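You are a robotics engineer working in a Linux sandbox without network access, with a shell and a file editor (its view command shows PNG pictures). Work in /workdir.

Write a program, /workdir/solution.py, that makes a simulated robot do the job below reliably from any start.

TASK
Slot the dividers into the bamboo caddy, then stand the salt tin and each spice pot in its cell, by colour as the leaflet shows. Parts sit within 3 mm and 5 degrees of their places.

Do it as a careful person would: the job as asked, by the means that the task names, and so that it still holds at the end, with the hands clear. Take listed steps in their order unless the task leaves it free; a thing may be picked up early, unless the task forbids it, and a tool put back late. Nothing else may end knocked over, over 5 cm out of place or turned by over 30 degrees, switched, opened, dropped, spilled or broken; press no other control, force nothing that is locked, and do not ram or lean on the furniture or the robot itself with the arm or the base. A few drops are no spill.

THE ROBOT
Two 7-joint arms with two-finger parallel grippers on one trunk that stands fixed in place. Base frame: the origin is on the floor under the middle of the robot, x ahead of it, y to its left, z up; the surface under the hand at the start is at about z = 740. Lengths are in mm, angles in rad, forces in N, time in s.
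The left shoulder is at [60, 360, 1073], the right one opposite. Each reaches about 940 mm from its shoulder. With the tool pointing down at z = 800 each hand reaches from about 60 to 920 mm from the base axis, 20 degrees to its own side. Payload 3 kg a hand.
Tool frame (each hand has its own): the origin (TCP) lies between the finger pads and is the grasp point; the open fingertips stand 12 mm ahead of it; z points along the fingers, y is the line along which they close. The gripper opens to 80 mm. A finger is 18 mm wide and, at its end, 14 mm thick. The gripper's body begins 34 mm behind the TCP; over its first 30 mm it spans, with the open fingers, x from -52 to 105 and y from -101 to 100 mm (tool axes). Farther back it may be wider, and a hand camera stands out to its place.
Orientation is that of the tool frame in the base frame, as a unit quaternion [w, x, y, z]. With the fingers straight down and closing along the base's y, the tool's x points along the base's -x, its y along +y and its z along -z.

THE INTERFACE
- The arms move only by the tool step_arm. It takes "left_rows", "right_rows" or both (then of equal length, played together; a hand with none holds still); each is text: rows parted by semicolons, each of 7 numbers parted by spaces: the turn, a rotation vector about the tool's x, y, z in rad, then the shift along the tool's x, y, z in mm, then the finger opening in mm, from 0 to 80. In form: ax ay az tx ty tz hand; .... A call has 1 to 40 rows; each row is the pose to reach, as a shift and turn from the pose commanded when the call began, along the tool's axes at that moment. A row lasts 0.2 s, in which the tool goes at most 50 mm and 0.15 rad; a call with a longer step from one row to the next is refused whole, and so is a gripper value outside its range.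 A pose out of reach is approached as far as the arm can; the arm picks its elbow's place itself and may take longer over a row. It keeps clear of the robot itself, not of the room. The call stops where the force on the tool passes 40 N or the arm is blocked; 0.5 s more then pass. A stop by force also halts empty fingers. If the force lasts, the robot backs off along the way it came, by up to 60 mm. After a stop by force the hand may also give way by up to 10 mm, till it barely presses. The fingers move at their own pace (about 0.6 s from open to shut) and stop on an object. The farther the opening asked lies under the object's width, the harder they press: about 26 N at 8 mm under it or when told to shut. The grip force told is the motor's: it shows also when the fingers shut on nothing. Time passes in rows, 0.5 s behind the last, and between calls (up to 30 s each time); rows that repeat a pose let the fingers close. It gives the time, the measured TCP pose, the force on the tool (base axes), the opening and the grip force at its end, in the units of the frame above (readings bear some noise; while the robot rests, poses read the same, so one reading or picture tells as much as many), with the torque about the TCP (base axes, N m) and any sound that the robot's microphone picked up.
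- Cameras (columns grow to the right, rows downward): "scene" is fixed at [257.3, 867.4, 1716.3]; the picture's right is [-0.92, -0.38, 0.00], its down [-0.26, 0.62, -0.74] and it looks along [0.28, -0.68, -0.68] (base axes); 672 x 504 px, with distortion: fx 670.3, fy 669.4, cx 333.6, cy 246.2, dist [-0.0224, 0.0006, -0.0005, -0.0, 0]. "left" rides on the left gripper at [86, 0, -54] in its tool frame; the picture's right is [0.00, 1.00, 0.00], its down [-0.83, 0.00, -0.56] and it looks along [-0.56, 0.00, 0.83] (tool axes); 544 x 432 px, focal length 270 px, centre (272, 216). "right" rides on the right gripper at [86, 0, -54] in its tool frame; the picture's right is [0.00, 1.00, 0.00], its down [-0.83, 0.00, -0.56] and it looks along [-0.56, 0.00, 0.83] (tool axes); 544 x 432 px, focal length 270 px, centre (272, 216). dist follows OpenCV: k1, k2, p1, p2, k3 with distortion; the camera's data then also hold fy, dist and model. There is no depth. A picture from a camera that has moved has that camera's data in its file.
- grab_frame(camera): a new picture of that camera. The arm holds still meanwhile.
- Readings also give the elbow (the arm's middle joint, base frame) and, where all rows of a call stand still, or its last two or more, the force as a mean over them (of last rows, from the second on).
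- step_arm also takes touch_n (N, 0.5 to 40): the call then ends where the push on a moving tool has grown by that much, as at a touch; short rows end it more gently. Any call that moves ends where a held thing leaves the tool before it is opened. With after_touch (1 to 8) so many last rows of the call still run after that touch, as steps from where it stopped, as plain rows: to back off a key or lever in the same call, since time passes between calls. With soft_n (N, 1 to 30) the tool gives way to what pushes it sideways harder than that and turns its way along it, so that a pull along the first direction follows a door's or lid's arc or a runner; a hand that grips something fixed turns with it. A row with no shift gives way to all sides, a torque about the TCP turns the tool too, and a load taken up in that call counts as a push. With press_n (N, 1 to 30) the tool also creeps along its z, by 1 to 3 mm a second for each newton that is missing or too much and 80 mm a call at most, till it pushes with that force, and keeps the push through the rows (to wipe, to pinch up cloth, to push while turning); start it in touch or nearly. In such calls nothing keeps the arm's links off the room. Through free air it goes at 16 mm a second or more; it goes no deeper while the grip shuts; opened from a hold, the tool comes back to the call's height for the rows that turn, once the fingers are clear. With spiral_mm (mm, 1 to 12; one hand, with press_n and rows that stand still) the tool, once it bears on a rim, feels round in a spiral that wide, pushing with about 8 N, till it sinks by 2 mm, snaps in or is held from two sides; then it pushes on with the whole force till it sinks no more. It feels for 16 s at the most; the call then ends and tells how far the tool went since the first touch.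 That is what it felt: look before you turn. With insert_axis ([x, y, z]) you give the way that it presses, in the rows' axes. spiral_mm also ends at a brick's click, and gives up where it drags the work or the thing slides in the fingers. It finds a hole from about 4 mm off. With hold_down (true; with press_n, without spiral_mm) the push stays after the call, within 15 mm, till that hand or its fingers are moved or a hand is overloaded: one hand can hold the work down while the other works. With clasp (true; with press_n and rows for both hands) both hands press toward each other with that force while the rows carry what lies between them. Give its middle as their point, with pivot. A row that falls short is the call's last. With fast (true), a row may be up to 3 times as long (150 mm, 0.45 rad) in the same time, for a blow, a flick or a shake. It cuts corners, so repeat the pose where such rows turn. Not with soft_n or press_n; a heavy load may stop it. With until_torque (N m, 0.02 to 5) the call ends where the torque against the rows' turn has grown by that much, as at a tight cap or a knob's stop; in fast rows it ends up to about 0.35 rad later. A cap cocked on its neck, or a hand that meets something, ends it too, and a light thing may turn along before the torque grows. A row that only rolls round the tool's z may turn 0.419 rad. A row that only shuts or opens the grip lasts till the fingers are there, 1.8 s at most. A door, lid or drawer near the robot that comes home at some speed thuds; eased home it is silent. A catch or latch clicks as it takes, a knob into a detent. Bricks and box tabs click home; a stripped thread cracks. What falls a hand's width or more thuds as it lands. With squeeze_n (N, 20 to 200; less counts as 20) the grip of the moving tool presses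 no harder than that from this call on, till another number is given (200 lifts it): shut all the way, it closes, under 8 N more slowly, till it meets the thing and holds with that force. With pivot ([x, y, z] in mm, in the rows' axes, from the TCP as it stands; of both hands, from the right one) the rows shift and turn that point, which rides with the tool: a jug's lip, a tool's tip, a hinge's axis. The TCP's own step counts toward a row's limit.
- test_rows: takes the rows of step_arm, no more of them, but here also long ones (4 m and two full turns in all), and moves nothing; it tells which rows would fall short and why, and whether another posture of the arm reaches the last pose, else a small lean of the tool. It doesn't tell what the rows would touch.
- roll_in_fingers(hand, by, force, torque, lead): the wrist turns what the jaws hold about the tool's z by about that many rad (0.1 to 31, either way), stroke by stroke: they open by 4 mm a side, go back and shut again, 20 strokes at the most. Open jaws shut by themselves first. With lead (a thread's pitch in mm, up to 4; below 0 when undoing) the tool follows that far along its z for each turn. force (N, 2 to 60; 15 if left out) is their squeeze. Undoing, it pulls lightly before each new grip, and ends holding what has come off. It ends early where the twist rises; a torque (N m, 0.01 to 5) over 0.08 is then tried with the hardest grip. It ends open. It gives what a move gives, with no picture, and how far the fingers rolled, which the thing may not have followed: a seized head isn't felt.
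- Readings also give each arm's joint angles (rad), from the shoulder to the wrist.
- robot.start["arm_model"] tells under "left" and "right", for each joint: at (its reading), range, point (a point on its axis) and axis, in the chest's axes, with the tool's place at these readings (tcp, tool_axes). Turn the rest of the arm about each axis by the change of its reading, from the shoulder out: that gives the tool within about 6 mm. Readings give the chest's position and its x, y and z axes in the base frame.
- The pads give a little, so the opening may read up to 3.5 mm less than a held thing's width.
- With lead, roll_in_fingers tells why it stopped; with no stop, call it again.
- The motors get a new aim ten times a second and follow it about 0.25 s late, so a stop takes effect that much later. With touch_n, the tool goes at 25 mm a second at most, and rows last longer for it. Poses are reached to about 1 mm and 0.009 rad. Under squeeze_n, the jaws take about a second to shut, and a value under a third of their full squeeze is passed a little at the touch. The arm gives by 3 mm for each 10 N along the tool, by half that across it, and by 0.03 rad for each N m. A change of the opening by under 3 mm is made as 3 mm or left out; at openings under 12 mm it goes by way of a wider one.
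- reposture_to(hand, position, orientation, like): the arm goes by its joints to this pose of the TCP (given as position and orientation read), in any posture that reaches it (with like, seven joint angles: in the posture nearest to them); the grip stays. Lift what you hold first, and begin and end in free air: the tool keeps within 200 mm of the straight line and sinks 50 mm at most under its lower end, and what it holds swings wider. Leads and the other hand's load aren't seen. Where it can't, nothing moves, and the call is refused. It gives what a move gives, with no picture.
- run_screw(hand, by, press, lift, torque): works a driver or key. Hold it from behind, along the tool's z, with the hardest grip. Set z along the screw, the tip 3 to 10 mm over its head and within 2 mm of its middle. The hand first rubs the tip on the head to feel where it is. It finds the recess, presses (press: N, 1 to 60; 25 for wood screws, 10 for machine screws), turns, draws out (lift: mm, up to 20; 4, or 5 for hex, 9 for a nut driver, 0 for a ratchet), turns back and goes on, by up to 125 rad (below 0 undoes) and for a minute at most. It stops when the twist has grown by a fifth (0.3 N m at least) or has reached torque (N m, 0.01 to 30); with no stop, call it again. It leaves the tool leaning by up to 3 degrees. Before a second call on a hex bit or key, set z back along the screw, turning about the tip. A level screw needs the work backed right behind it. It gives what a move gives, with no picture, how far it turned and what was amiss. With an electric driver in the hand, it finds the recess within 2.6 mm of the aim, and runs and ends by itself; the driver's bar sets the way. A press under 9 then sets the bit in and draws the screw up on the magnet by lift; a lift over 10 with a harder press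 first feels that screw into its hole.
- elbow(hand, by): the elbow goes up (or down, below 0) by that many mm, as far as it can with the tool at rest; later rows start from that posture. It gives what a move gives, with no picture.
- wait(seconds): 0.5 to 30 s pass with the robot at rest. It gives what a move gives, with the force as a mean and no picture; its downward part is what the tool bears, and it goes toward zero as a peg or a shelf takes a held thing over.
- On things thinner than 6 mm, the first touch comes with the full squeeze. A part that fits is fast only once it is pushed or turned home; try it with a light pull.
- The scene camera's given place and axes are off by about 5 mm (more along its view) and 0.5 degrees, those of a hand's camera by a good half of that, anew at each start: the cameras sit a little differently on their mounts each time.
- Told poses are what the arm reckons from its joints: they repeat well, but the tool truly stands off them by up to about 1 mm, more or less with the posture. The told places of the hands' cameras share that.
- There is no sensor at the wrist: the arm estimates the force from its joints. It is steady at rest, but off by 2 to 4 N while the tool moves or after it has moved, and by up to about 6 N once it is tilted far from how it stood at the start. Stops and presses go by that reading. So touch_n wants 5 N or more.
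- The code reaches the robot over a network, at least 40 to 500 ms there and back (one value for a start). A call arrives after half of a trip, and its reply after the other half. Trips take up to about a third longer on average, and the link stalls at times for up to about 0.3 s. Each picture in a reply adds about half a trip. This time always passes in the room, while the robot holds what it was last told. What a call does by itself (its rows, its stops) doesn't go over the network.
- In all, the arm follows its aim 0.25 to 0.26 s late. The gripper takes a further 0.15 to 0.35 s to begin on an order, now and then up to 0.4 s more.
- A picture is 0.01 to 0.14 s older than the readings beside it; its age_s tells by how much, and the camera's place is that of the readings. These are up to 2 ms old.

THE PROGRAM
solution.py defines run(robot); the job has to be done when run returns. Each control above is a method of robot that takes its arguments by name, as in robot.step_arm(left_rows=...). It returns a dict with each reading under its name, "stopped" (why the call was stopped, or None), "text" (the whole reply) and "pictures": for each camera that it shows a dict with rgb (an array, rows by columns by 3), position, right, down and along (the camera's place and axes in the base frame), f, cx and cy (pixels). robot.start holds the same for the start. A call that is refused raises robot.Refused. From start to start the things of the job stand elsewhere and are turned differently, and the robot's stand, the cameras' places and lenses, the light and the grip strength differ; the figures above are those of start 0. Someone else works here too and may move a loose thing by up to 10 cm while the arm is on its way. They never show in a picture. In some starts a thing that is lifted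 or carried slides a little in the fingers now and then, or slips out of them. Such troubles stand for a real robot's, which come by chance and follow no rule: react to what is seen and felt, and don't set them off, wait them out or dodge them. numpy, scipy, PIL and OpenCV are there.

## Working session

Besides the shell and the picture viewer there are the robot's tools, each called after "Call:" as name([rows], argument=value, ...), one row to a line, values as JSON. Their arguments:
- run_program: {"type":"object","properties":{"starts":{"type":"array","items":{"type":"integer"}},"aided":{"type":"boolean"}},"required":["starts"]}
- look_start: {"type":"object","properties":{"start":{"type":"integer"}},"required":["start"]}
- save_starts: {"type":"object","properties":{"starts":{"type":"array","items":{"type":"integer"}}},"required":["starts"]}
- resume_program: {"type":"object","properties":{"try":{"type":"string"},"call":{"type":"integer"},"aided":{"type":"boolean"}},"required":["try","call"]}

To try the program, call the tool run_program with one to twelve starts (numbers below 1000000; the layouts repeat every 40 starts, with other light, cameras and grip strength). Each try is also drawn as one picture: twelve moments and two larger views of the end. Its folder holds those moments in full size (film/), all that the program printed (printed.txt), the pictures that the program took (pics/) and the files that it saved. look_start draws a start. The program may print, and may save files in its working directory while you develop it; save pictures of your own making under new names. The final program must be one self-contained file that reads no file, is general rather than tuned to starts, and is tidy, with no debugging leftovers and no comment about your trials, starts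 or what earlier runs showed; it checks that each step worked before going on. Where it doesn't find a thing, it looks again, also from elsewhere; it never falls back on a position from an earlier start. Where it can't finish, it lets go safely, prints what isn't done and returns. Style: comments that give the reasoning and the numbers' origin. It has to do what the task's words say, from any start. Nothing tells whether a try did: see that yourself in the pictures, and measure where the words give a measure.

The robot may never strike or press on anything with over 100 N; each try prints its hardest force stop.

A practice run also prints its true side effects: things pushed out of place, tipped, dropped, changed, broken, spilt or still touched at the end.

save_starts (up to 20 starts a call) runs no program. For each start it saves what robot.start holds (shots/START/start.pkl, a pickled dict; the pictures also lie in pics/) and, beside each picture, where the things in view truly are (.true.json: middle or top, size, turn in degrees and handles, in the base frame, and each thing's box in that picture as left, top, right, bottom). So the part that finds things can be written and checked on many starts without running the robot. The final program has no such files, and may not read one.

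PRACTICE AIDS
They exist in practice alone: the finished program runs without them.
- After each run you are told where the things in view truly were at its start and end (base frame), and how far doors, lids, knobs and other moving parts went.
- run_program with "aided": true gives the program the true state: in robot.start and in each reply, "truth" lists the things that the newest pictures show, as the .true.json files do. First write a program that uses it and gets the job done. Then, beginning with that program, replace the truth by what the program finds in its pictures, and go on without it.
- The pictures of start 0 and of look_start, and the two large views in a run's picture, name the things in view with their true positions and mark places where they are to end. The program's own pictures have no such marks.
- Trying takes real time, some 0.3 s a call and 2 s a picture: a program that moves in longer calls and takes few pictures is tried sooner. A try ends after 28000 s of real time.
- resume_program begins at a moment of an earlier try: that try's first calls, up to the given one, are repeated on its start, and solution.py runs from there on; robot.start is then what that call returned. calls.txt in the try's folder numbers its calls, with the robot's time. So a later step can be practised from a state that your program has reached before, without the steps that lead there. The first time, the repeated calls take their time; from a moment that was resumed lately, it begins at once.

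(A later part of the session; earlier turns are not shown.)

```bash
cd /workdir; ls runs | tail -20; wc -l parts/*; cat dev/l.sh; cat dev/x3.py; ls runs/028_start9
```

```text
025_start17
025_start18
025_start19
025_start2
025_start3
025_start30
025_start32
025_start5
025_start8
026_start1
026_start19
026_start3
026_start32
027_start1
028_start19
028_start21
028_start22
028_start3
028_start32
028_start9
  152 parts/10_geometry.py
  107 parts/20_parts.py
  248 parts/30_vision.py
  123 parts/35_search.py
  190 parts/40_arm.py
  181 parts/50_plan.py
  221 parts/55_bench.py
  573 parts/60_job.py
 1795 total
#!/bin/bash
# l.sh RUN FROM TO : lines of the log
sed -n "$2,$3p" /workdir/runs/$1/log.txt | sed -e 's/  */ /g' -e 's/\[ /[/g' -e "s/{'touch_n': \([0-9.]*\)}/T\1/" -e 's/stopped in row/row/' -e 's/; the commanded.*//' -e 's/true-believed (tool axes)/d/' -e 's/stops so far.*//' -e 's/: the force on the tool changed by.*/ touch/' | cut -c1-${W:-170}

# practice only: drop each divider once so that it falls over, and stop after the dividers
import random as _random
_pick, _dropped = Job.pick, set()
def _pick2(self, part, arm, grip):
    _pick(self, part, arm, grip)
    if part.name in _dropped or arm.pinches(): return
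    _dropped.add(part.name)
    rnd = _random.Random(part.name + str(int(arm.robot.start["left_position"][0] * 10)))
    across = part.origin[:3, 1]
    here = arm.aim
    arm.move(shifted(here, across * rnd.uniform(-25, 25) + part.origin[:3, 0] * rnd.uniform(-10, 10) + (0, 0, -20)) @ pose(turn=(rnd.choice((-1, 1)) * rnd.uniform(0.3, 0.45), 0, rnd.uniform(-0.2, 0.2))))
    arm.load = None
    arm.set_grip(20); arm.set_grip(20); arm.move(here); arm.set_grip(0)
    t = arm.robot.grab_frame(camera="scene").get("truth") or []
    _log("DROPPED", part.name, [(u["name"][:5], u["centre"], u["tilt"], u["yaw"]) for u in t if "divider" in u["name"]])
    raise Trouble("DROP " + part.name)
Job.pick = _pick2
def _work(self):
    if self.persist(lambda: self.surveyed, self.survey):
        for part in self.bench.dividers:
            if not self.persist(lambda: part.seated, lambda: self.advance(part)): return
Job.work = _work
calls.txt
film
film.png
log.txt
pics
printed.txt
shots.pkl
solution.py
```

```bash
cd /workdir; cat parts/60_job.py
```

```text
# ----------------------------------------------------------------------------
# The job
# ----------------------------------------------------------------------------

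ATTEMPTS = 10        # for each part
PLAY = 0.5           # between a divider's end and the bottom of its groove
LEAD = 6.0           # how much sooner one end of a divider goes in than the other
# Spreads of a held part's pose, in its own frame: between the pads it can slide and turn, but
# hardly shift sideways. A divider is seen in its plane by one camera and across it by the other.
IN_FINGERS = (6, 0.3, 6, 0.005, 0.1, 0.005)
IN_PLANE = (8, 1e-3, 8, 1e-5, 0.15, 1e-5)
ACROSS = (1e-3, 0.5, 1e-3, 1e-5, 1e-5, 0.004)
TOLERANCE = 3.0      # of a part's place, from the task


class Job:
    def __init__(self, robot):
        self.arms = [Arm(robot, hand) for hand in HANDS]
        self.active = self.arms[0]
        self.bench = Bench()
        self.caddy = self.bench.caddy
        self.surveyed = self.inspected = False
        self.misses = 0          # how often the part in hand has failed to go in

    # -- getting about --

    def other(self, arm):
        return self.arms[arm is self.arms[0]]

    def tall(self):
        leaflet = self.bench.leaflet
        return [] if leaflet.place is None else [(LEAFLET.hull, leaflet.place)]

    def other_body(self, arm):
        return body_of(self.other(arm), self.other(arm).tool)

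    def way(self, arm, goal):
        return route(arm, goal, self.tall() + self.other_body(arm))

    def go(self, arm, goal):
        waypoints = self.way(arm, goal)
        if waypoints is None:
            raise Trouble(f"the {arm.hand} arm has no free way")
        arm.move(*waypoints)

    def park(self, arm):
        home = hand_pose((350, 430 * arm.side, HIGH_Z))
        if apart(arm.tool, home)[0] > 10:
            self.go(arm, home)

    def take_turn(self, arm):
        """Get the other arm out of the way. A carry across the table may wind a joint up by 1 rad."""
        self.park(self.other(arm))
        self.active = arm
        if arm.load is None:
            arm.unwind(1.0)

    def rise(self, arm):
        """Go straight up, slowly enough to draw a part out from between others."""
        arm.move(lifted(arm, arm.aim), step=15)

    # -- looking --

    def look(self, arm):
        """Take a picture, and see how a pot or the tin sits in the fingers."""
        if arm.load and not arm.holds():
            raise Trouble(f"the {arm.load.name} has slipped from the fingers")
        picture = arm.look()
        if arm.load:
            if arm.load.kind not in DIVIDERS:
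                self.measure_load(arm, picture, IN_FINGERS, 6)
            picture.blockers.append((arm.load.kind.shape, arm.tool @ arm.held))
        elif self.other(arm).pinches():
            picture.blockers.append(self.other_body(arm)[0])
        return picture

    def measure_load(self, arm, picture, spread, doubt):
        """Fit the held part, which may have slid down in the fingers or swung about them."""
        guess, grip = arm.tool @ arm.held, inverse(arm.held)
        slips = [pose((x, 0, z)) @ grip @ pose(turn=(0, swing, 0)) @ arm.held
                 for x, z, swing in ((0, -6, 0), (0, -12, 0), (-7, 0, 0), (7, 0, 0), (0, 0, -0.2), (0, 0, 0.2))]
        found = self.bench.measure(arm.load, [picture], doubt, guess, spread, guess, () if spread is ACROSS else slips)
        if found.support > GOOD_SUPPORT:
            arm.held = inverse(arm.tool) @ found.place
        return found.support > GOOD_SUPPORT

    def overview(self, arm):
        pictures = []
        for x in (600, 400):
            self.go(arm, hand_pose((x, 240 * arm.side, 1070)))
            pictures.append(self.look(arm))
        return pictures

    def views(self, arm, point, spins, distance, **options):
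        """Pictures of a point with the hand spun by these angles, as far as the arm can take them."""
        self.take_turn(arm)
        pictures = []
        for spin in spins:
            tool = viewpoint(arm, point, spin, distance, self.tall(), **options)
            if tool is not None:
                self.go(arm, tool)
                pictures.append(self.look(arm))
        return pictures

    def calibrate(self, arm):
        """Find the camera's true seat from three views of the caddy, with the hand spun between them."""
        pictures = self.views(arm, apply(self.caddy.place, (0, 0, RIM)), np.radians((50, -25, -100)) * arm.side, 260)
        if len(pictures) < 2:
            raise Trouble(f"the {arm.hand} camera cannot get a view of the caddy")
        before = arm.camera.error
        found = fit(CADDY.shape, "wood", self.caddy.place, pictures, self.bench.shapes(self.caddy), doubt=10, calibrate=True)
        if found.support < 0.8:       # less would mean that it stood differently in one of the views
            arm.camera.error = before
            raise Trouble("the caddy is not where it was")
        self.caddy.place = found.place
        return pictures

    def survey(self):
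        """Find everything from above, then calibrate both hand cameras on the caddy."""
        bench = self.bench
        for thing in bench.things:
            thing.place = None
        pictures = [picture for arm in self.arms for picture in self.overview(arm)]
        for thing in bench.things:        # as yet the two cameras' edges may agree no better than chance
            if not bench.find(thing, pictures, 0.3) and thing in (self.caddy, bench.leaflet):
                raise Trouble(f"the {thing.name} has not been found")
        close = [picture for arm in self.arms[::-1] for picture in self.calibrate(arm)]
        bench.face_caddy(close)
        bench.leaflet.place = bench.measure(bench.leaflet, pictures).place
        if bench.take_stock(pictures, ()):
            self.look_again(self.caddy.place[:3, 3])
        bench.read_leaflet(pictures + close)
        bench.map_table(pictures)
        self.surveyed = True

    def face_divider(self, part):
        """Settle from close by which way round a divider is. The short one's tab shows only from the side."""
        arm = min(self.arms, key=lambda arm: np.linalg.norm(part.place[:3, 3] - arm.shoulder))
        centre = apply(part.place, part.kind.shape.centre)
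        across = (yaw_of(part.place) - arm.bearing(centre)) % np.pi - np.pi / 2
        pictures = self.views(arm, centre, [across * 0.8], 190, slant=0.65)
        turns = [np.eye(4), HALF_TURN]
        if part.lies():       # then either edge may be its top
            turns += [turn @ pose((0, 0, part.kind.height), (np.pi, 0, 0)) for turn in turns]
        fits = [self.bench.measure(part, pictures, 7, part.place @ turn) for turn in turns if pictures]
        found = max(fits, key=lambda found: found.support, default=None)
        if found is None or found.support < GOOD_SUPPORT:
            raise Trouble(f"the {part.name} is not where it was")
        part.place = found.place

    def look_again(self, point):
        """Look round a point, and over the whole table if something is still missing then."""
        held = [arm.load for arm in self.arms]
        pictures = self.views(self.active, point, np.radians((20, -70)) * self.active.side, 330)
        if not pictures or self.bench.take_stock(pictures, held):
            for arm in (self.other(self.active), self.active):
                self.take_turn(arm)
                pictures += self.overview(arm)
            self.bench.take_stock(pictures, held)

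    # -- taking hold --

    def grasp(self, thing, arm, grip):
        """Close the fingers on a thing, looking at it from above and again between the fingers.
        Gives its pose in the tool's frame."""
        arm.span, arm.opening = grip.span, grip.span + grip.margin
        self.go(arm, lifted(arm, shifted(thing.squared() @ grip.tool, (0, 0, 50))))
        self.bench.confirm(thing, [self.look(arm)])
        tool = thing.squared() @ grip.tool
        if clearance(body_of(arm, tool), self.other_body(arm)[:1]) < 3:       # the robot keeps only its arms apart
            raise Trouble(f"the other hand is too near the {thing.name}")
        arm.move(at_height(tool, arm.aim[2, 3]))
        if arm.feel_down(tool[2, 3]) > 3:
            raise Trouble(f"something is in the way of the {thing.name}")
        # From here a divider is seen end on, which tells little of its place along its length.
        self.bench.confirm(thing, [self.look(arm)], 3, (0.01, 5, 0.01, 1e-4, 1e-4, 0.05) if thing.kind in DIVIDERS else None)
        tool = thing.squared() @ grip.tool
        if apart(arm.tool, tool)[0] > 1.5:
            arm.move(tool)
        # The more of a lying divider's thin edges they get, the better; with too little they would ride up on it.
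        if thing.lies() and arm.feel_down(tool[2, 3] - 10, step=1.5) > 10.5:
            raise Trouble(f"the fingers do not get down beside the {thing.name}")
        arm.set_grip(0)
        if not arm.holds():
            arm.set_grip(grip.span + grip.margin)
            raise Trouble(f"the grip on the {thing.name} is wrong")
        # The fingers have drawn the thing to their middle; along them it sits as it was seen.
        miss = twist(inverse(arm.tool) @ tool)
        return pose(miss[:3] * (1, 0, 1), miss[3:] * (0, 1, 0)) @ inverse(grip.tool)

    def take(self, part, arm, grip):
        arm.held, arm.load = self.grasp(part, arm, grip), part
        arm.bite, self.active, self.misses = arm.width, arm, 0

    def pick(self, part, arm, grip):
        self.take_turn(arm)
        self.take(part, arm, grip)
        self.misses = int(arm.pinches() and abs(part.slant()) > 0.12)       # pinched askew, it is not fit to hand over
        part.origin, part.place, part.seated = part.place, None, False
        self.rise(arm)

    def let_go(self, arm, margin):
        part = arm.load
        arm.set_grip(arm.span + margin)
        arm.load, part.place = None, arm.tool @ arm.held
        self.rise(arm)

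    # -- putting in --

    def tool_for(self, arm, inside):
        """The tool pose that has the load at this pose in the caddy."""
        return self.caddy.place @ inside @ inverse(arm.held)

    def lower(self, arm, inside):
        """Line the load up over a pose in the caddy, then feel down to it."""
        tool = self.tool_for(arm, inside)
        arm.move(at_height(tool, arm.aim[2, 3]))
        if arm.feel_down(tool[2, 3]) > 3:
            raise Trouble(f"the {arm.load.name} has met something over the rim")

    def press_home(self, arm, seat, allowed):
        """Sink until the floor bears the load. At 10 N the arm gives 3 mm, so it aims that much deeper."""
        left = arm.feel_down(self.tool_for(arm, seat)[2, 3] - 3, 10, 2) - 3
        if left > allowed:
            raise Trouble(f"the {arm.load.name} is stuck {left:.0f} mm over its seat")

    def stand(self, arm, seat):
        """Stand a pot or the tin in its cell, which leaves it 2 or 3 mm a side."""
        over = shifted(seat, (0, 0, RIM - FLOOR + 7))
        self.lower(arm, over)
        self.bench.confirm(self.caddy, [self.look(arm)], 3)
        arm.move(self.tool_for(arm, over))
        arm.centre(arm.held[:3, 3], apply(self.caddy.place, seat[:3, 3]))
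        # Nothing can stop it between rim and floor: an early touch there means that it has slid.
        self.press_home(arm, seat, (RIM - FLOOR) / 2)

    def post_watcher(self, arm, seat):
        """Bring the other hand to where it sees the divider go in, and is not in this hand's way."""
        watcher, over = self.other(arm), shifted(seat, (0, 0, RIM - FLOOR))
        hands = [body_of(arm, tool)[0] for tool in (self.tool_for(arm, over), self.tool_for(arm, seat), arm.tool)]
        room = 45 + 15 * self.misses       # the robot keeps its hands 45 mm apart; each miss calls for another view
        for post in watch_posts(watcher, arm, self.caddy.place @ over, hands[:1] + self.bench.obstacles()):
            if clearance(body_of(watcher, post), hands, room) >= room and can_hover(watcher, post, self.tall()):
                waypoints = self.way(watcher, post)
                if waypoints and watcher.passes(waypoints, arm, shifted(self.tool_for(arm, seat), (0, 0, -15))):
                    return watcher.move(*waypoints)
        raise Trouble(f"the {watcher.hand} hand has nowhere to watch from")

    def side_view(self, arm):
        """The other hand's picture of the work, with its pose corrected to agree with the caddy."""
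        picture = self.other(arm).look()
        picture.blockers.append((hand_shape(round(arm.width)), arm.tool))
        picture.blockers += [(arm.load.kind.shape, arm.tool @ arm.held)] if arm.load else []
        found = self.bench.measure(self.caddy, [picture], 3, spread=(2, 2, 2, 0.005, 0.005, 0.005))
        if found.support < GOOD_SUPPORT:
            raise Trouble("the caddy is not where it was")
        picture.told = self.caddy.place @ inverse(found.place) @ picture.told
        del picture.blockers[2:]
        return picture

    def watch(self, arm):
        """Measure a held divider against the caddy, which each picture shows too, so that the
        errors of cameras and arms drop out. Gives its pose in the caddy."""
        own = self.look(arm)
        self.bench.confirm(self.caddy, [own], 3)
        side = self.side_view(arm)
        if not any(self.measure_load(arm, side, IN_PLANE, doubt) for doubt in (4, 12)):
            raise Trouble(f"the {arm.load.name} cannot be made out in the fingers")
        del own.blockers[1:]
        self.measure_load(arm, own, ACROSS, 1)
        return inverse(self.caddy.place) @ arm.tool @ arm.held

    def slot(self, arm, seat):
        """Slot a divider in, one end before the other.

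        It has half a millimetre of play, less than the arm's steps in place and turn add up to,
        and an end that catches only swivels it in the fingers, with too little force to be felt.
        So each end is centred by itself, and the other hand's camera sees whether both are in.
        """
        half = arm.load.kind.shape.size[0] / 2
        tilt = min(LEAD / (2 * half), 0.05)

        def tilted(end, depth, gap):
            """The pose that has this end's lower corner so far under the rim and from its groove's bottom."""
            return seat @ pose((end * (half + PLAY - gap), 0, RIM - FLOOR - depth), (0, -tilt, 0)) @ pose((-end * half, 0, 0))

        def enter(end, gap):
            corner, inside = (end * half, 0, 0), tilted(end, 4, gap)
            arm.centre(apply(arm.held, corner), apply(self.caddy.place @ inside, corner))
            arm.feel_down(self.tool_for(arm, inside)[2, 3], step=2)

        self.post_watcher(arm, seat)
        self.lower(arm, tilted(-1, -14, 1.3))
        self.watch(arm)
        self.lower(arm, tilted(-1, -3, 1.3))
        self.watch(arm)
        enter(-1, 1.3)
        enter(1, 0.7)       # the first end now all but touches, which leaves this one all the play
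        if apply(self.watch(arm), box((-half, half), (0,), (0,)))[:, 2].max() > RIM - 2:
            raise Trouble(f"the {arm.load.name} has caught on the rim")
        if arm.load.kind is SHORT:       # it keeps to its groove's bottom, so that its inner end clears the long one
            seat = seat @ pose((-PLAY, 0, 0))
        arm.move(self.tool_for(arm, shifted(seat, (0, 0, RIM - FLOOR - 10))), step=2, touch_n=10)
        self.press_home(arm, seat, TOLERANCE)

    def put(self, arm):
        """Put the load into its seat, or down on the table if this grip does not get it there."""
        part, bench = arm.load, self.bench
        self.take_turn(arm)
        if arm.pinches():
            return self.hand_over(arm)
        tool, _ = best_tool(arm, part.kind, bench.goal_of(part), Grip(inverse(arm.held), arm.span), RELEASE, bench.obstacles())
        if tool is not None:
            self.go(arm, lifted(arm, tool))
        if tool is None or arm.dangles() or self.misses > (4 if part.kind in DIVIDERS else 2):
            return self.set_down(arm, self.stopovers(part))
        self.misses += 1
        seat = inverse(self.caddy.place) @ tool @ arm.held
        bench.confirm(self.caddy, [self.look(arm)])
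        (self.slot if part.kind in DIVIDERS else self.stand)(arm, seat)
        self.let_go(arm, RELEASE)
        part.place, part.seated = self.caddy.place @ seat, True
        pictures = [self.look(arm)]
        bench.confirm(self.caddy, pictures)
        # Half a millimetre is left for the error of measurement.
        self.check_seat(part, pictures + ([self.side_view(arm)] if part.kind in DIVIDERS else []), TOLERANCE - 0.5)

    def check_seat(self, part, pictures, allowed):
        """See that a part sits in its place. If not, it counts as loose again, to be taken anew.

        No part can be turned by 5 degrees in its cell or grooves, so only its place is judged:
        a divider's at both ends, as one of them may stand high.
        """
        if part.kind in DIVIDERS:
            spread, points = (1, 0.3, 4, 0.002, 0.03, 0.002), box(part.kind.shape.size[0] * np.array([-0.5, 0.5]), (0,), (20,))
        else:
            spread, points = (4, 4, 1, 0.01, 0.01, 0.05 if part.kind is TIN else 1e-3), part.kind.shape.centre[None]
        found = self.bench.measure(part, pictures, 3, spread=spread)
        miss = np.linalg.norm(apply(found.place, points) - apply(part.place, points), axis=1).max()
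        # Walnut against walnut, and black against a shaded cell, show only about half of their edges.
        if found.support < 0.4 or miss > allowed:
            part.place, part.seated = found.place if found.support > GOOD_SUPPORT else None, False
            raise Trouble(f"the {part.name} does not sit in its place")

    # -- getting round what has fallen over or is out of reach --

    def stopovers(self, part):
        """Poses on the table from which a part gets on: upright ones from which a hand can take
        it to its seat, and then, for a pot, lying ones from which it can be stood up."""
        spots, obstacles = list(itertools.islice(self.bench.free_spots(part), 12)), self.bench.obstacles(part)
        upright = None
        for place in spots:
            if plan_carry(self.arms, part.kind, place, self.bench.goal_of(part), obstacles):
                upright = place if upright is None else upright
                yield place
        for spot, yaw in itertools.product(spots if part.kind is POT and upright is not None else (), np.radians((90, 45, 135, 0, 180))):
            place = spot @ pose(turn=(0, 0, yaw)) @ rest_pose(POT, "lying")       # at 90 degrees its cap points ahead
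            if plan_carry(self.arms, POT, place, upright, obstacles):
                yield place

    def set_down(self, arm, places):
        """Put the load down at the first of these poses that the hand can reach."""
        part, grip = arm.load, Grip(inverse(arm.held), arm.span)
        self.take_turn(arm)
        tools = (best_tool(arm, part.kind, place, grip, APPROACH, self.bench.obstacles())[0] for place in places)
        tool = next((tool for tool in tools if tool is not None), None)
        if tool is None:
            raise Trouble(f"there is no room to put the {part.name} down")
        place = tool @ arm.held
        self.go(arm, lifted(arm, tool))
        self.look(arm)
        tool = place @ inverse(arm.held)
        arm.move(at_height(tool, arm.aim[2, 3]))
        early = tool[2, 3] + part.kind.tip_depth + 4       # where it would touch if it hung by the very fingertips
        # A divider that dangles may touch even sooner, with its far end. Drawn aside, it swings level.
        draws = 6 if part.kind in DIVIDERS else 0
        while arm.feel_down(early) > 3:
            if draws == 0:
                raise Trouble(f"something is under the {part.name}")
            arm.move(shifted(arm.aim, unit((tool - place)[:3, 3] * (1, 1, 0)) * part.kind.shape.radius / 4), step=5)
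            draws -= 1
        arm.feel_down(tool[2, 3] - 3, step=1.5)
        self.let_go(arm, APPROACH)
        if part.kind in DIVIDERS:       # it may have slid far along its length, which a fit would not show
            part.place = None
            self.look_again(place[:3, 3])

    def rest_load(self, arm):
        """Put the load down on the bare table, or else where it came from."""
        places = self.bench.free_spots(arm.load, LYING if arm.pinches() else ("standing",))
        self.set_down(arm, itertools.chain(places, [shifted(arm.load.origin, (0, 0, 8 * arm.pinches()))]))

    def hand_over(self, giver):
        """Turn a pinched divider upright and have the other hand take it by its faces.

        That has to be done in the air: turned so, the gripper reaches 100 mm under its fingers.
        Where it fails, the divider is laid on the table, to be pinched better from there.
        """
        part, taker = giver.load, self.other(giver)
        aside = hand_pose((500, 200 * giver.side, HIGH_Z), -0.7 * giver.side)
        for yaw in np.radians((90, 75, 60)) if self.misses == 0 else ():
            # The hand points level across the table, near enough for the other one to lean either way.
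            offer = hand_pose((500, -50 * giver.side, 1030), -yaw * giver.side, -np.pi / 2, -np.sign(giver.held[1, 2]) * np.pi / 2)
            hand = [(hand_shape(round(giver.span + RELEASE)), offer @ pose((room, 0, 0))) for room in (-5, 5)]
            plan = plan_carry([taker], part.kind, offer @ giver.held, offer @ giver.held, hand)
            if plan:
                self.go(giver, aside)
                if giver.reposture(offer):
                    break
        else:
            return self.rest_load(giver)
        self.misses += 1
        try:
            if not giver.holds():
                raise Trouble(f"the {part.name} has slipped from the fingers")
            part.place = giver.tool @ giver.held
            self.take(part, *plan)
            giver.load = None
            giver.set_grip(giver.span + RELEASE)
            giver.slide(-50 * offer[:3, 2], 15)
        finally:
            part.place = None
            taker.slide((0, 0, 60), 15)
            self.park(taker)
            giver.reposture(aside)

    def drag(self, part):
        """Press the fingertips on a divider that lies too close to something, and draw it into the open."""
        start, shift = part.squared(), self.bench.way_out(part)
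        presses = [(cost, Grip(grip.tool @ pose((0, 0, -10)), 0, RELEASE)) for cost, grip in pinches(part.kind, 0)]
        plan = shift is not None and plan_carry(self.arms, part.kind, start, shifted(start, shift), self.bench.obstacles(part), presses)
        if not plan:
            raise Trouble(f"neither hand can take the {part.name}")
        arm, tool = plan[0], start @ plan[1].tool
        self.take_turn(arm)
        arm.opening = RELEASE
        self.go(arm, lifted(arm, tool))
        arm.feel_down(tool[2, 3] + 15)
        arm.feel_down(tool[2, 3] - 12, step=1.5)
        arm.slide(shift, 4, press_n=TOUCH)
        self.rise(arm)
        arm.opening, part.place = 80.0, None
        self.look_again(start[:3, 3] + shift)

    def draw_caddy(self, part):
        """Draw the caddy nearer by its front wall, just so far that a hand reaches this part's seat."""
        bench, caddy = self.bench, self.caddy
        loose = bench.obstacles(caddy, *bench.seated())[:-1]
        for distance, angle in itertools.product(range(20, 130, 8), (0, 0.4, -0.4, 0.8, -0.8)):
            shift = -distance * np.array([np.cos(angle), np.sin(angle), 0])
            drawn, goal = shifted(caddy.place, shift), shifted(bench.goal_of(part), shift)
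            if (clearance([(CADDY.hull, drawn)], loose) > 8
                    and plan_carry(self.arms, part.kind, goal, goal, [(CADDY.hull, drawn)] + self.tall())):
                break
        else:
            raise Trouble(f"neither hand reaches the seat of the {part.name}")
        plan = plan_carry(self.arms, CADDY, caddy.place, caddy.place, bench.obstacles(caddy))
        if plan is None:
            raise Trouble("neither hand can take hold of the caddy")
        arm = plan[0]
        self.take_turn(arm)
        held = self.grasp(caddy, *plan)
        arm.slide(shift, 4, touch_n=15)
        arm.set_grip(arm.span + RELEASE)
        bench.set_place(caddy, arm.tool @ held)
        self.rise(arm)
        bench.confirm(caddy, [self.look(arm)])

    def advance(self, part):
        """Take a part one step on: into its seat if that can be done, else to where it can."""
        bench, kind = self.bench, part.kind
        if self.active.load is part:
            return self.put(self.active)
        if part.place is None:
            raise Trouble(f"the {part.name} has not been found")
        if part.lies() or kind is SHORT:
            self.face_divider(part)
        start, goal, obstacles = part.squared(), bench.goal_of(part), bench.obstacles(part)
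        plan = plan_carry(self.arms, kind, start, goal, obstacles)
        if plan is None and plan_carry(self.arms, kind, goal, goal, obstacles) is None:
            return self.draw_caddy(part)
        if part.lies():
            plan = plan_carry(self.arms, kind, start, start, obstacles, pinches(kind, part.tries))
            if plan is None:
                return self.drag(part)
            part.tries += 1
        elif plan is None and plan_carry(self.arms, kind, start, start, obstacles):
            plans = (plan_carry(self.arms, kind, start, stopover, obstacles) for stopover in self.stopovers(part))
            plan = next(filter(None, plans), None)
        if plan is None:
            raise Trouble(f"neither hand can take the {part.name}")
        self.pick(part, *plan)

    # -- the whole --

    def recover(self):
        """Get clear of the work, and find out how things stand now."""
        arm = self.active
        point = at_height(arm.tool, TABLE_Z + 20)[:3, 3]
        arm.set_grip(arm.opening)
        if arm.width < 2:        # shut on nothing
            arm.load = None
        elif arm.load and not arm.holds():        # it sits otherwise now, but must not be dropped
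            arm.span = arm.width
        for each in self.arms:
            each.unwind()
        self.rise(arm)
        if arm.load is None:
            arm.opening = 80.0
        elif self.bench.measure(self.caddy, [self.look(arm)]).support > 0.8:
            return
        if self.surveyed:
            self.look_again(point)

    def persist(self, done, step):
        """Repeat a step until done, recovering after each trouble. Gives whether it got there."""
        troubled = False
        for _ in range(ATTEMPTS):
            try:
                if troubled:
                    self.recover()
                for _ in range(6):
                    if done():
                        return True
                    step()
            except Trouble as trouble:
                print(f"Trying again: {trouble}.")
                troubled = True
        return done()

    def inspect(self):
        """Look at the filled caddy from above, in case something has been disturbed since it went in."""
        pictures = self.views(self.active, apply(self.caddy.place, (0, 0, RIM)), np.radians((20, -70)) * self.active.side, 260)
        self.bench.confirm(self.caddy, pictures)
        for part in self.bench.parts[len(self.bench.dividers):]:
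            self.check_seat(part, pictures, TOLERANCE)
        self.inspected = True

    def finish(self):
        """Fill the caddy and inspect it. A part that the inspection finds amiss goes in anew."""
        part = next((part for part in self.bench.parts if not part.seated), None)
        self.advance(part) if part else self.inspect()

    def work(self):
        if not self.persist(lambda: self.surveyed, self.survey):
            return
        for part in self.bench.parts:
            if not self.persist(lambda: part.seated, lambda: self.advance(part)):
                return
        self.persist(lambda: self.inspected, self.finish)

    def clear_up(self):
        """Put down what is still held, and get the hands clear."""
        self.persist(lambda: self.active.load is None, lambda: self.rest_load(self.active))
        for arm in self.arms:
            try:
                if arm.load:       # as a last resort, on whatever lies under it
                    arm.feel_down(TABLE_Z + 15)
                    self.let_go(arm, APPROACH)
                self.park(arm)
            except Trouble as trouble:
                print(f"Not parked: {trouble}.")


def run(robot):
    job = Job(robot)
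    job.work()
    job.clear_up()
    undone = [part.name for part in job.bench.parts if not part.seated]
    if undone:
        print("Not done. Not in the caddy:", ", ".join(undone))
    else:
        print("Done." if job.inspected else "All parts are in, but the last look could not confirm it.")
```

```bash
cd /workdir; cat parts/40_arm.py parts/50_plan.py
```

```text
# ----------------------------------------------------------------------------
# The arms
# ----------------------------------------------------------------------------

FINGERS_DOWN = pose(turn=(0, np.pi, 0))      # with the camera toward the robot
# From the arm's model: upper arm and forearm are 327 and 392 mm long, the forearm's own axis
# dips 12 degrees more than its line, and the wrist lies 207 mm behind the TCP and 88 mm to its side.
UPPER_ARM, FOREARM, FOREARM_DIP, WRIST_BACK, WRIST_ASIDE = 327.0, 392.0, np.radians(12), 207.0, 88.0
FULL_STRETCH = UPPER_ARM + FOREARM
ROLL_RANGE, BEND_RANGE = 2.86, 0.576         # of the last joint either way, and of the wrist backward
SPARE = 8.0                                  # of the stretch, kept for corrections
ROW_SHIFT, ROW_TURN = 40.0, 0.13             # a little under what a row may ask
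HIGH_Z = 1060.0                              # about where the hands start, clear of everything
TOUCH = 7.0                                  # clear of the 2 to 4 N by which the force is off in motion


class Trouble(Exception):
    """A step did not go as planned, so the table has to be looked at again."""


def hand_pose(position, yaw=0.0, pitch=0.0, spin=0.0):
    """Fingers down, pitched about the line along which they close, then spun about themselves."""
    return pose(position, (0, 0, yaw)) @ pose(turn=(0, pitch, 0)) @ pose(turn=(0, 0, spin)) @ FINGERS_DOWN


def apart(first, second):
    """The distance and the angle between two poses."""
    return np.linalg.norm(twist(inverse(first) @ second).reshape(2, 3), axis=1)


class Arm:
    def __init__(self, robot, hand):
        self.robot, self.hand = robot, hand
        self.side = 1 if hand == "left" else -1
        self.shoulder = np.array(robot.start["chest position"]) + (60, 360 * self.side, 0)
        self.opening = 80.0
        self.load, self.held = None, None      # the thing in the fingers, its pose in the tool's frame
        self.span = 0.0                        # and its width between them
        self.bite = 0.0                        # the opening that was read as they closed on it
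        self._read(robot.start)
        self.ranges = np.array(robot.start["arm_model"][hand]["range"])
        self.easy_posture = robot.start["arm_model"][hand]["at"]       # elbow up, fingers down
        self.aim = self.tool                   # the pose last commanded, from which rows count
        self.camera = Camera(inverse(self.tool) @ told_pose(robot.start["pictures"][hand]))

    def _read(self, reply):
        w, x, y, z = reply[self.hand + "_orientation"]
        self.tool = pose(reply[self.hand + "_position"], Rotation.from_quat((x, y, z, w)).as_rotvec())
        self.width, self.joints = reply[self.hand + "_grip_width"], np.array(reply[self.hand + "_joint angles"])

    def holds(self):
        """Whether the fingers stand at the load's width. The pads give by up to 3.5 mm."""
        return abs(self.width - self.span) < 4

    def dangles(self):
        """Whether a divider has slid till it hangs by a corner. On that the pads give more than
        on its face; otherwise the opening is steady to 0.2 mm."""
        return self.load is not None and self.load.kind in DIVIDERS and self.width < self.bite - 0.6

    def pinches(self):
        """Whether it holds a divider by its edges."""
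        return self.load is not None and self.load.kind in DIVIDERS and self.span > self.load.kind.height / 2

    def bearing(self, point):
        return np.arctan2(point[1] - self.shoulder[1], point[0] - self.shoulder[0])

    def roll(self, tool):
        """How far the last joint stands from the middle of its range, which lies 45 degrees inward."""
        yaw = np.arctan2(-tool[0, 1], tool[1, 1])
        return wrap(yaw - self.bearing(tool[:3, 3]) + self.side * np.pi / 4)

    def wrist(self, tool):
        """Where the wrist lies, from the shoulder, with the elbow up."""
        axis = tool[:3, 2]
        flange = tool[:3, 3] - WRIST_BACK * axis - self.shoulder
        outward = unit(flange * (1, 1, 0))
        return flange - WRIST_ASIDE * unit(outward - (outward @ axis) * axis)

    def stretch(self, tool):
        return np.linalg.norm(self.wrist(tool))

    def bend(self, tool):
        """How far the wrist bends backward, as it does when the hand leans out close to the trunk."""
        wrist, length = self.wrist(tool), min(self.stretch(tool), FULL_STRETCH)
        dip = FOREARM_DIP - np.arcsin(unit(wrist)[2]) + np.arccos((FOREARM ** 2 + length ** 2 - UPPER_ARM ** 2) / (2 * FOREARM * length))
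        return dip - np.arctan2(-tool[2, 2], tool[:3, 2] @ unit(wrist * (1, 1, 0)))

    def reaches(self, tool, spare=SPARE):
        return (240 < self.stretch(tool) < FULL_STRETCH - spare
                and abs(self.roll(tool)) < ROLL_RANGE - 0.2 and self.bend(tool) < BEND_RANGE - 0.2)

    def line(self, start, end, step=ROW_SHIFT):
        """Poses on the straight way to the end, turning the way round that the last joint allows."""
        yaw = self.roll(end) - self.roll(start) + wrap(self.bearing(end[:3, 3]) - self.bearing(start[:3, 3]))
        rest = twist(inverse(pose(turn=(0, 0, yaw)) @ start) @ end)[3:]
        shift = end[:3, 3] - start[:3, 3]
        count = int(max(np.linalg.norm(shift) / step, (abs(yaw) + np.linalg.norm(rest)) / ROW_TURN)) + 1
        facing = shifted(start, -start[:3, 3])
        return [pose(start[:3, 3] + part * shift, (0, 0, part * yaw)) @ facing @ pose(turn=part * rest)
                for part in np.arange(1, count + 1) / count]

    def path(self, waypoints, step=ROW_SHIFT):
        """Poses along the waypoints. The arm lags a row and a bit behind, so it rests at each corner."""
        return [place for start, end in itertools.pairwise((self.aim, *waypoints)) for place in (*self.line(start, end, step), end)]

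    def rows(self, poses):
        steps = (twist(inverse(self.aim) @ place) for place in poses)
        text = "; ".join(" ".join(f"{value:.5f}" for value in (*step[3:], *step[:3], self.opening)) for step in steps)
        return {self.hand + "_rows": text}

    def passes(self, waypoints, other, goal):
        """Whether the robot would let this arm go by the waypoints, and then the other one to its goal."""
        first, then = self.path(waypoints)[::-3][::-1], other.path([goal], 20)
        rows = self.rows(first + first[-1:] * len(then)) | other.rows([other.aim] * len(first) + then)
        return "would meet" not in self.robot.test_rows(**rows)["text"]

    def follow(self, poses, **options):
        """Play poses as rows. Gives the reason if the last one was not reached, else None."""
        while poses:
            # A call takes 40 rows, and a rotation vector wraps at half a turn.
            batch = list(itertools.takewhile(lambda place: apart(self.aim, place)[1] < 2.8, poses[:40]))
            try:
                reply = self.robot.step_arm(**self.rows(batch), **options)
            except self.robot.Refused as refusal:
                raise Trouble(f"a move of the {self.hand} arm was refused: {refusal}") from refusal
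            self._read(reply)
            self.aim, poses = batch[-1], poses[len(batch):]
            # After a stop, or where the arm fell short, the rows count from where it stands.
            short = apart(self.aim, self.tool)
            if reply["stopped"] or (short > (2.5, 0.02)).any():
                self.aim = self.tool
            if reply["stopped"] or (short > (6, 0.06)).any():
                return reply["stopped"] or "it fell short"
        return None

    def move(self, *waypoints, step=ROW_SHIFT, **options):
        """Go through free air."""
        stopped = self.follow(self.path(waypoints, step), **options)
        if stopped:
            raise Trouble(f"the {self.hand} arm did not arrive: {stopped}")

    def slide(self, shift, step=ROW_SHIFT, **options):
        """Shift without turning, as far as the arm gets."""
        count = int(np.linalg.norm(shift) / step) + 1
        self.follow([shifted(self.aim, np.multiply(shift, part)) for part in np.arange(1, count + 1) / count], **options)

    def reposture(self, goal):
        """Go to a high pose by the joints, in the easiest posture. Gives whether the robot took that on."""
        self.slide((0, 0, HIGH_Z - self.aim[2, 3]))       # for the tool may sink on its way
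        try:
            self._read(self.robot.reposture_to(hand=self.hand, position=goal[:3, 3].tolist(), like=self.easy_posture,
                                               orientation=np.roll(Rotation.from_matrix(goal[:3, :3]).as_quat(), 1).tolist()))
        except self.robot.Refused:
            return False
        self.aim = self.tool
        return True

    def unwind(self, margin=0.1):
        """Take up an easy posture again if a joint is all but at its end, or within the margin
        for the three that wind up as the arm swings its elbow round."""
        if (np.abs(self.ranges - self.joints[:, None]).min(1) <= (margin, 0.1, margin, 0.1, margin, 0.1, 0.1)).any():
            x, y, _ = self.tool[:3, 3]
            self.reposture(hand_pose((np.clip(x, 450, 600), y, HIGH_Z), self.bearing((x, y))))

    def feel_down(self, z, force=TOUCH, step=5.0):
        """Sink until the TCP is at this height or the push has grown by force. Gives what is left of the way."""
        self.slide((0, 0, z - self.tool[2, 3]), step, touch_n=force)
        return self.tool[2, 3] - z

    def centre(self, point, target):
        """Shift level until a point of the tool stands over the target.

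        The arm takes up its aim in steps of about 1 mm, so half of that is the best to be had,
        and the aim is nudged by less than a step so that the right one is not skipped.
        """
        for _ in range(5):
            miss = (target - apply(self.tool, point)) * (1, 1, 0)
            if np.abs(miss).max() < 0.55:
                break
            miss *= np.abs(miss) > 0.4
            self.follow([shifted(self.aim, np.sign(miss) * np.maximum(np.abs(miss) - 0.5, 0.5))] * 2)

        self.opening = float(opening)
        self.follow([self.aim] * 2)

    def look(self):
        picture = Picture(self.robot.grab_frame(camera=self.hand)["pictures"][self.hand], self.camera, self.width)
        self.tool = picture.tool       # the same pose as the readings, but told with more digits
        return picture
# ----------------------------------------------------------------------------
# Planning: which hand takes a thing how, and by which way it gets there
# ----------------------------------------------------------------------------

# Hands and loads travel 30 mm over the tallest thing of the job, a pot in its cell, wherever
# the things were last seen: someone may have moved one into the way.
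SAFE_Z = TABLE_Z + FLOOR + POT.height + 30
ROOM = 16.0          # more clearance than this is not worth any effort
APPROACH = 24.0      # the fingers come down this much wider than a part, 12 mm a side
RELEASE = 9.0        # and open by this much to let go; the next cap is 22 mm away, a finger 14 thick
STEEPEST = np.radians(52)        # leaning farther, the wrist comes too near the table

# A way to hold a part: the tool's pose in the part's frame, the width between the fingers,
# and how much wider than that they come down.
Grip = collections.namedtuple("Grip", "tool span margin", defaults=[APPROACH])


def clearance(body, obstacles, enough=ROOM):
    """The least gap between two lists of (shape, pose), up to enough."""
    least = enough
    for (shape, place), (other, where) in itertools.product(body, obstacles):
        into = inverse(where) @ place
        for solid, points in ((other, apply(into, shape.points)), (shape, apply(inverse(into), other.points))):
            near = points[(np.abs(points - solid.centre) < solid.size / 2 + least).all(1)]
            if len(near):
                least = min(least, solid.gap(near).min())
    return least


def body_of(arm, tool):
    """The hand at this pose, with what it holds."""
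    hand = [(hand_shape(round(arm.opening if arm.load is None else arm.span)), tool)]
    return hand + ([(arm.load.kind.hull, tool @ arm.held)] if arm.load else [])


def lifted(arm, tool):
    """The pose straight above, if need be, at which hand and load are over SAFE_Z."""
    lowest = min(apply(place, shape.corners)[:, 2].min() for shape, place in body_of(arm, tool))
    if arm.dangles():
        lowest = tool[2, 3] - 2 * arm.load.kind.shape.radius
    return shifted(tool, (0, 0, max(0.0, SAFE_Z - lowest)))


def route(arm, goal, tall):
    """Waypoints up, across and down to the goal, or None. To pass the tall obstacles, the hand draws back or rises."""
    ends = [lifted(arm, arm.aim), lifted(arm, goal)]
    needed = min(clearance(body_of(arm, end), tall) for end in ends) - 2
    for back, rise in ((0, 0), (60, 0), (0, 60), (130, 0), (60, 120), (200, 60), (130, 190)):
        detour = [shifted(end, (-back, 0, rise)) for end in ends] if back or rise else []
        points = [arm.aim, ends[0], *detour, ends[1], goal]
        path = [tool for start, end in itertools.pairwise(points[1:-1]) for tool in arm.line(start, end)]
        if all(arm.stretch(tool) < FULL_STRETCH and arm.bend(tool) < BEND_RANGE - 0.1
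               and clearance(body_of(arm, tool), tall) > needed for tool in path):
            return [end for start, end in itertools.pairwise(points) if not np.allclose(start, end)]
    return None


def strain(arm, tool, spare):
    """A cost for working near the limits of an arm; a pitch of 10 degrees costs 1."""
    level = abs(tool[2, 1]) < 0.13 and -tool[2, 2] > np.cos(STEEPEST)       # the fingers close level, from above
    if not (level and arm.reaches(tool, spare) and arm.reaches(shifted(tool, (0, 0, 120)))):
        return np.inf
    return 3 * max(0, (arm.stretch(tool) - FULL_STRETCH + 45) / 37) ** 2 + (arm.roll(tool) / 2.2) ** 4


def best_tool(arm, kind, place, grip, margin, obstacles):
    """Of the tool poses that have a part at this place in this grip, the best, and its cost.

    The fingers stand open by the margin. Wide open they forgive a miss, so then the arm may
    stretch all the way.
    """
    tools = [place @ pose(turn=(0, 0, turn)) @ grip.tool for turn in kind.turns]
    costs = [strain(arm, tool, SPARE if margin < APPROACH else 0) for tool in tools]
    best, least = None, np.inf
    for cost, tool in sorted(zip(costs, tools), key=lambda pair: pair[0]):
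        if cost >= least:
            break
        hand = [(hand_shape(round(grip.span + margin)), tool)]
        gap = clearance(hand, obstacles)
        cost += 5 * (1 - gap / ROOM) ** 2
        if cost < least and gap > 1.5 and clearance(hand, [(kind.hull, place)]) > 2:
            best, least = tool, cost
    return best, least


def tip_length(pitch):
    """How far the fingers' lowest corner lies under the TCP."""
    return 12 * np.cos(pitch) + 9 * abs(np.sin(pitch))


@functools.cache
def grips(kind):
    """The ways to hold a part, as (cost, Grip), cheapest first.

    Pitching the hand about the line along which it closes keeps the pads flat on the part
    and adds up to 120 mm of reach. The steep pitches serve for a pot that has fallen over.
    """
    found = []
    steepest = 90 if kind is POT else 40
    for degrees, along in itertools.product(range(-steepest, steepest + 1, 10), kind.grip_spots):
        pitch = np.radians(degrees)
        for flip in (0, np.pi) if kind in (SHORT, CADDY) else (0,):
            tool = hand_pose((along, kind.grip_line, kind.height - kind.tip_depth + tip_length(pitch)), flip, pitch)
            found.append((abs(degrees / 10) ** 1.4 + abs(along) / 12, Grip(tool, kind.width)))
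    if kind is POT:       # by its body it cannot go into its cell, but to where its cap is free
        for degrees, side, z in itertools.product(range(50, 171, 20), (-1, 1), (14, 30, 46)):
            found.append((30 + abs(degrees - 90) / 20, Grip(hand_pose((0, 0, z), 0, np.radians(degrees) * side), kind.shape.size[0])))
    return sorted(found, key=lambda pair: pair[0])


def pinches(kind, tries):
    """The ways to take a lying divider by its edges, with the fingertips just under its upper face.

    A clip of the holder may be in the way, so the fingers open little, and after each try
    another spot comes first. Leaning toward its middle, with the camera away from that, the hand
    leaves the most room for the other one.
    """
    found = []
    spots = enumerate(np.roll(kind.pinch_spots, -tries))
    for (rank, along), face, flip, degrees in itertools.product(spots, (-1, 1), (0, np.pi), range(-30, 31, 10)):
        pitch = np.radians(degrees)
        tool = pose((along, 0, kind.height / 2), (face * np.pi / 2, 0, 0)) @ hand_pose((0, 0, tip_length(pitch) + 1), flip, pitch)
        crowding = int(tool[0, 0] * along < 0) + int(tool[0, 2] * along > 0.1)
        found.append((8 * rank + 6 * crowding + abs(degrees / 10) ** 1.4, Grip(tool, kind.height, RELEASE)))
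    return sorted(found, key=lambda pair: pair[0])


def plan_carry(arms, kind, start, goal, obstacles, ways=None):
    """The best arm and Grip for taking a part from start to goal, or None."""
    best, least = None, np.inf
    for (cost, grip), arm in itertools.product(ways or grips(kind), arms):
        if cost >= least:
            break
        tool, to_pick = best_tool(arm, kind, start, grip, grip.margin, obstacles)
        if cost + to_pick < least:
            total = cost + to_pick + best_tool(arm, kind, goal, grip, RELEASE, obstacles)[1]
            if total < least:
                best, least = (arm, grip._replace(tool=inverse(start) @ tool)), total
    return best


def looking_at(arm, point, distance, yaw, lean, spin=0.0, slant=0.42):
    """The tool pose from which the camera sees the point at this slant to the tool's z.

    The part of the picture that the fingers leave free lies about 0.42 rad off the tool's z.
    """
    seen_at = arm.camera.told_seat[:3, 3] + distance * np.array([-np.sin(slant), 0, np.cos(slant)])
    return lifted(arm, hand_pose(point, yaw, -lean, spin) @ pose(-seen_at))


def can_hover(arm, tool, tall):
    return arm.reaches(tool) and arm.stretch(tool) < FULL_STRETCH - 20 and clearance(body_of(arm, tool), tall) >= ROOM


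def viewpoint(arm, point, spin, distance, tall, slant=0.42):
    """A pose for looking down at a point, or None. The hand leans out only as far as the reach demands."""
    tools = (looking_at(arm, point, distance, arm.bearing(point), lean, spin, slant) for lean in np.radians((0, 10, 20, 30, 40)))
    return next((tool for tool in tools if can_hover(arm, tool, tall)), None)


def watch_posts(arm, worker, place, blockers):
    """Poses from which to watch the worker's divider at this place from the side, best first.

    They lie as low as is safe, to see under the hand that works, and at least 25 degrees to this
    arm's side of the other, for straight behind a hand lies its forearm. The best show the most
    of the upright edges, which tell where the divider is along its length.
    """
    shape = worker.load.kind.shape
    uprights = apply(place, shape.points[np.abs(shape.tangents[:, 2]) > 0.9])
    centre = apply(place, shape.centre)
    posts = []
    for distance, degrees in itertools.product(range(230, 451, 20), range(-60, 61, 10)):
        yaw = arm.bearing(centre) + np.radians(degrees)
        if arm.side * (worker.bearing(centre) - yaw) < np.radians(25):
            continue
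        tool = looking_at(arm, centre, distance, yaw, np.radians(45), slant=0.7)
        eye, shown = apply(tool, arm.camera.told_seat[:3, 3]), np.ones(len(uprights), bool)
        for other, where in blockers:
            shown &= ~other.hides(apply(inverse(where), eye), apply(inverse(where), uprights), 2)
        posts.append((shown.mean() * np.sin(yaw - yaw_of(place)) ** 2 / distance * (1 - (degrees / 130) ** 2), tool))
    return [tool for _, tool in sorted(posts, key=lambda post: -post[0])]
```

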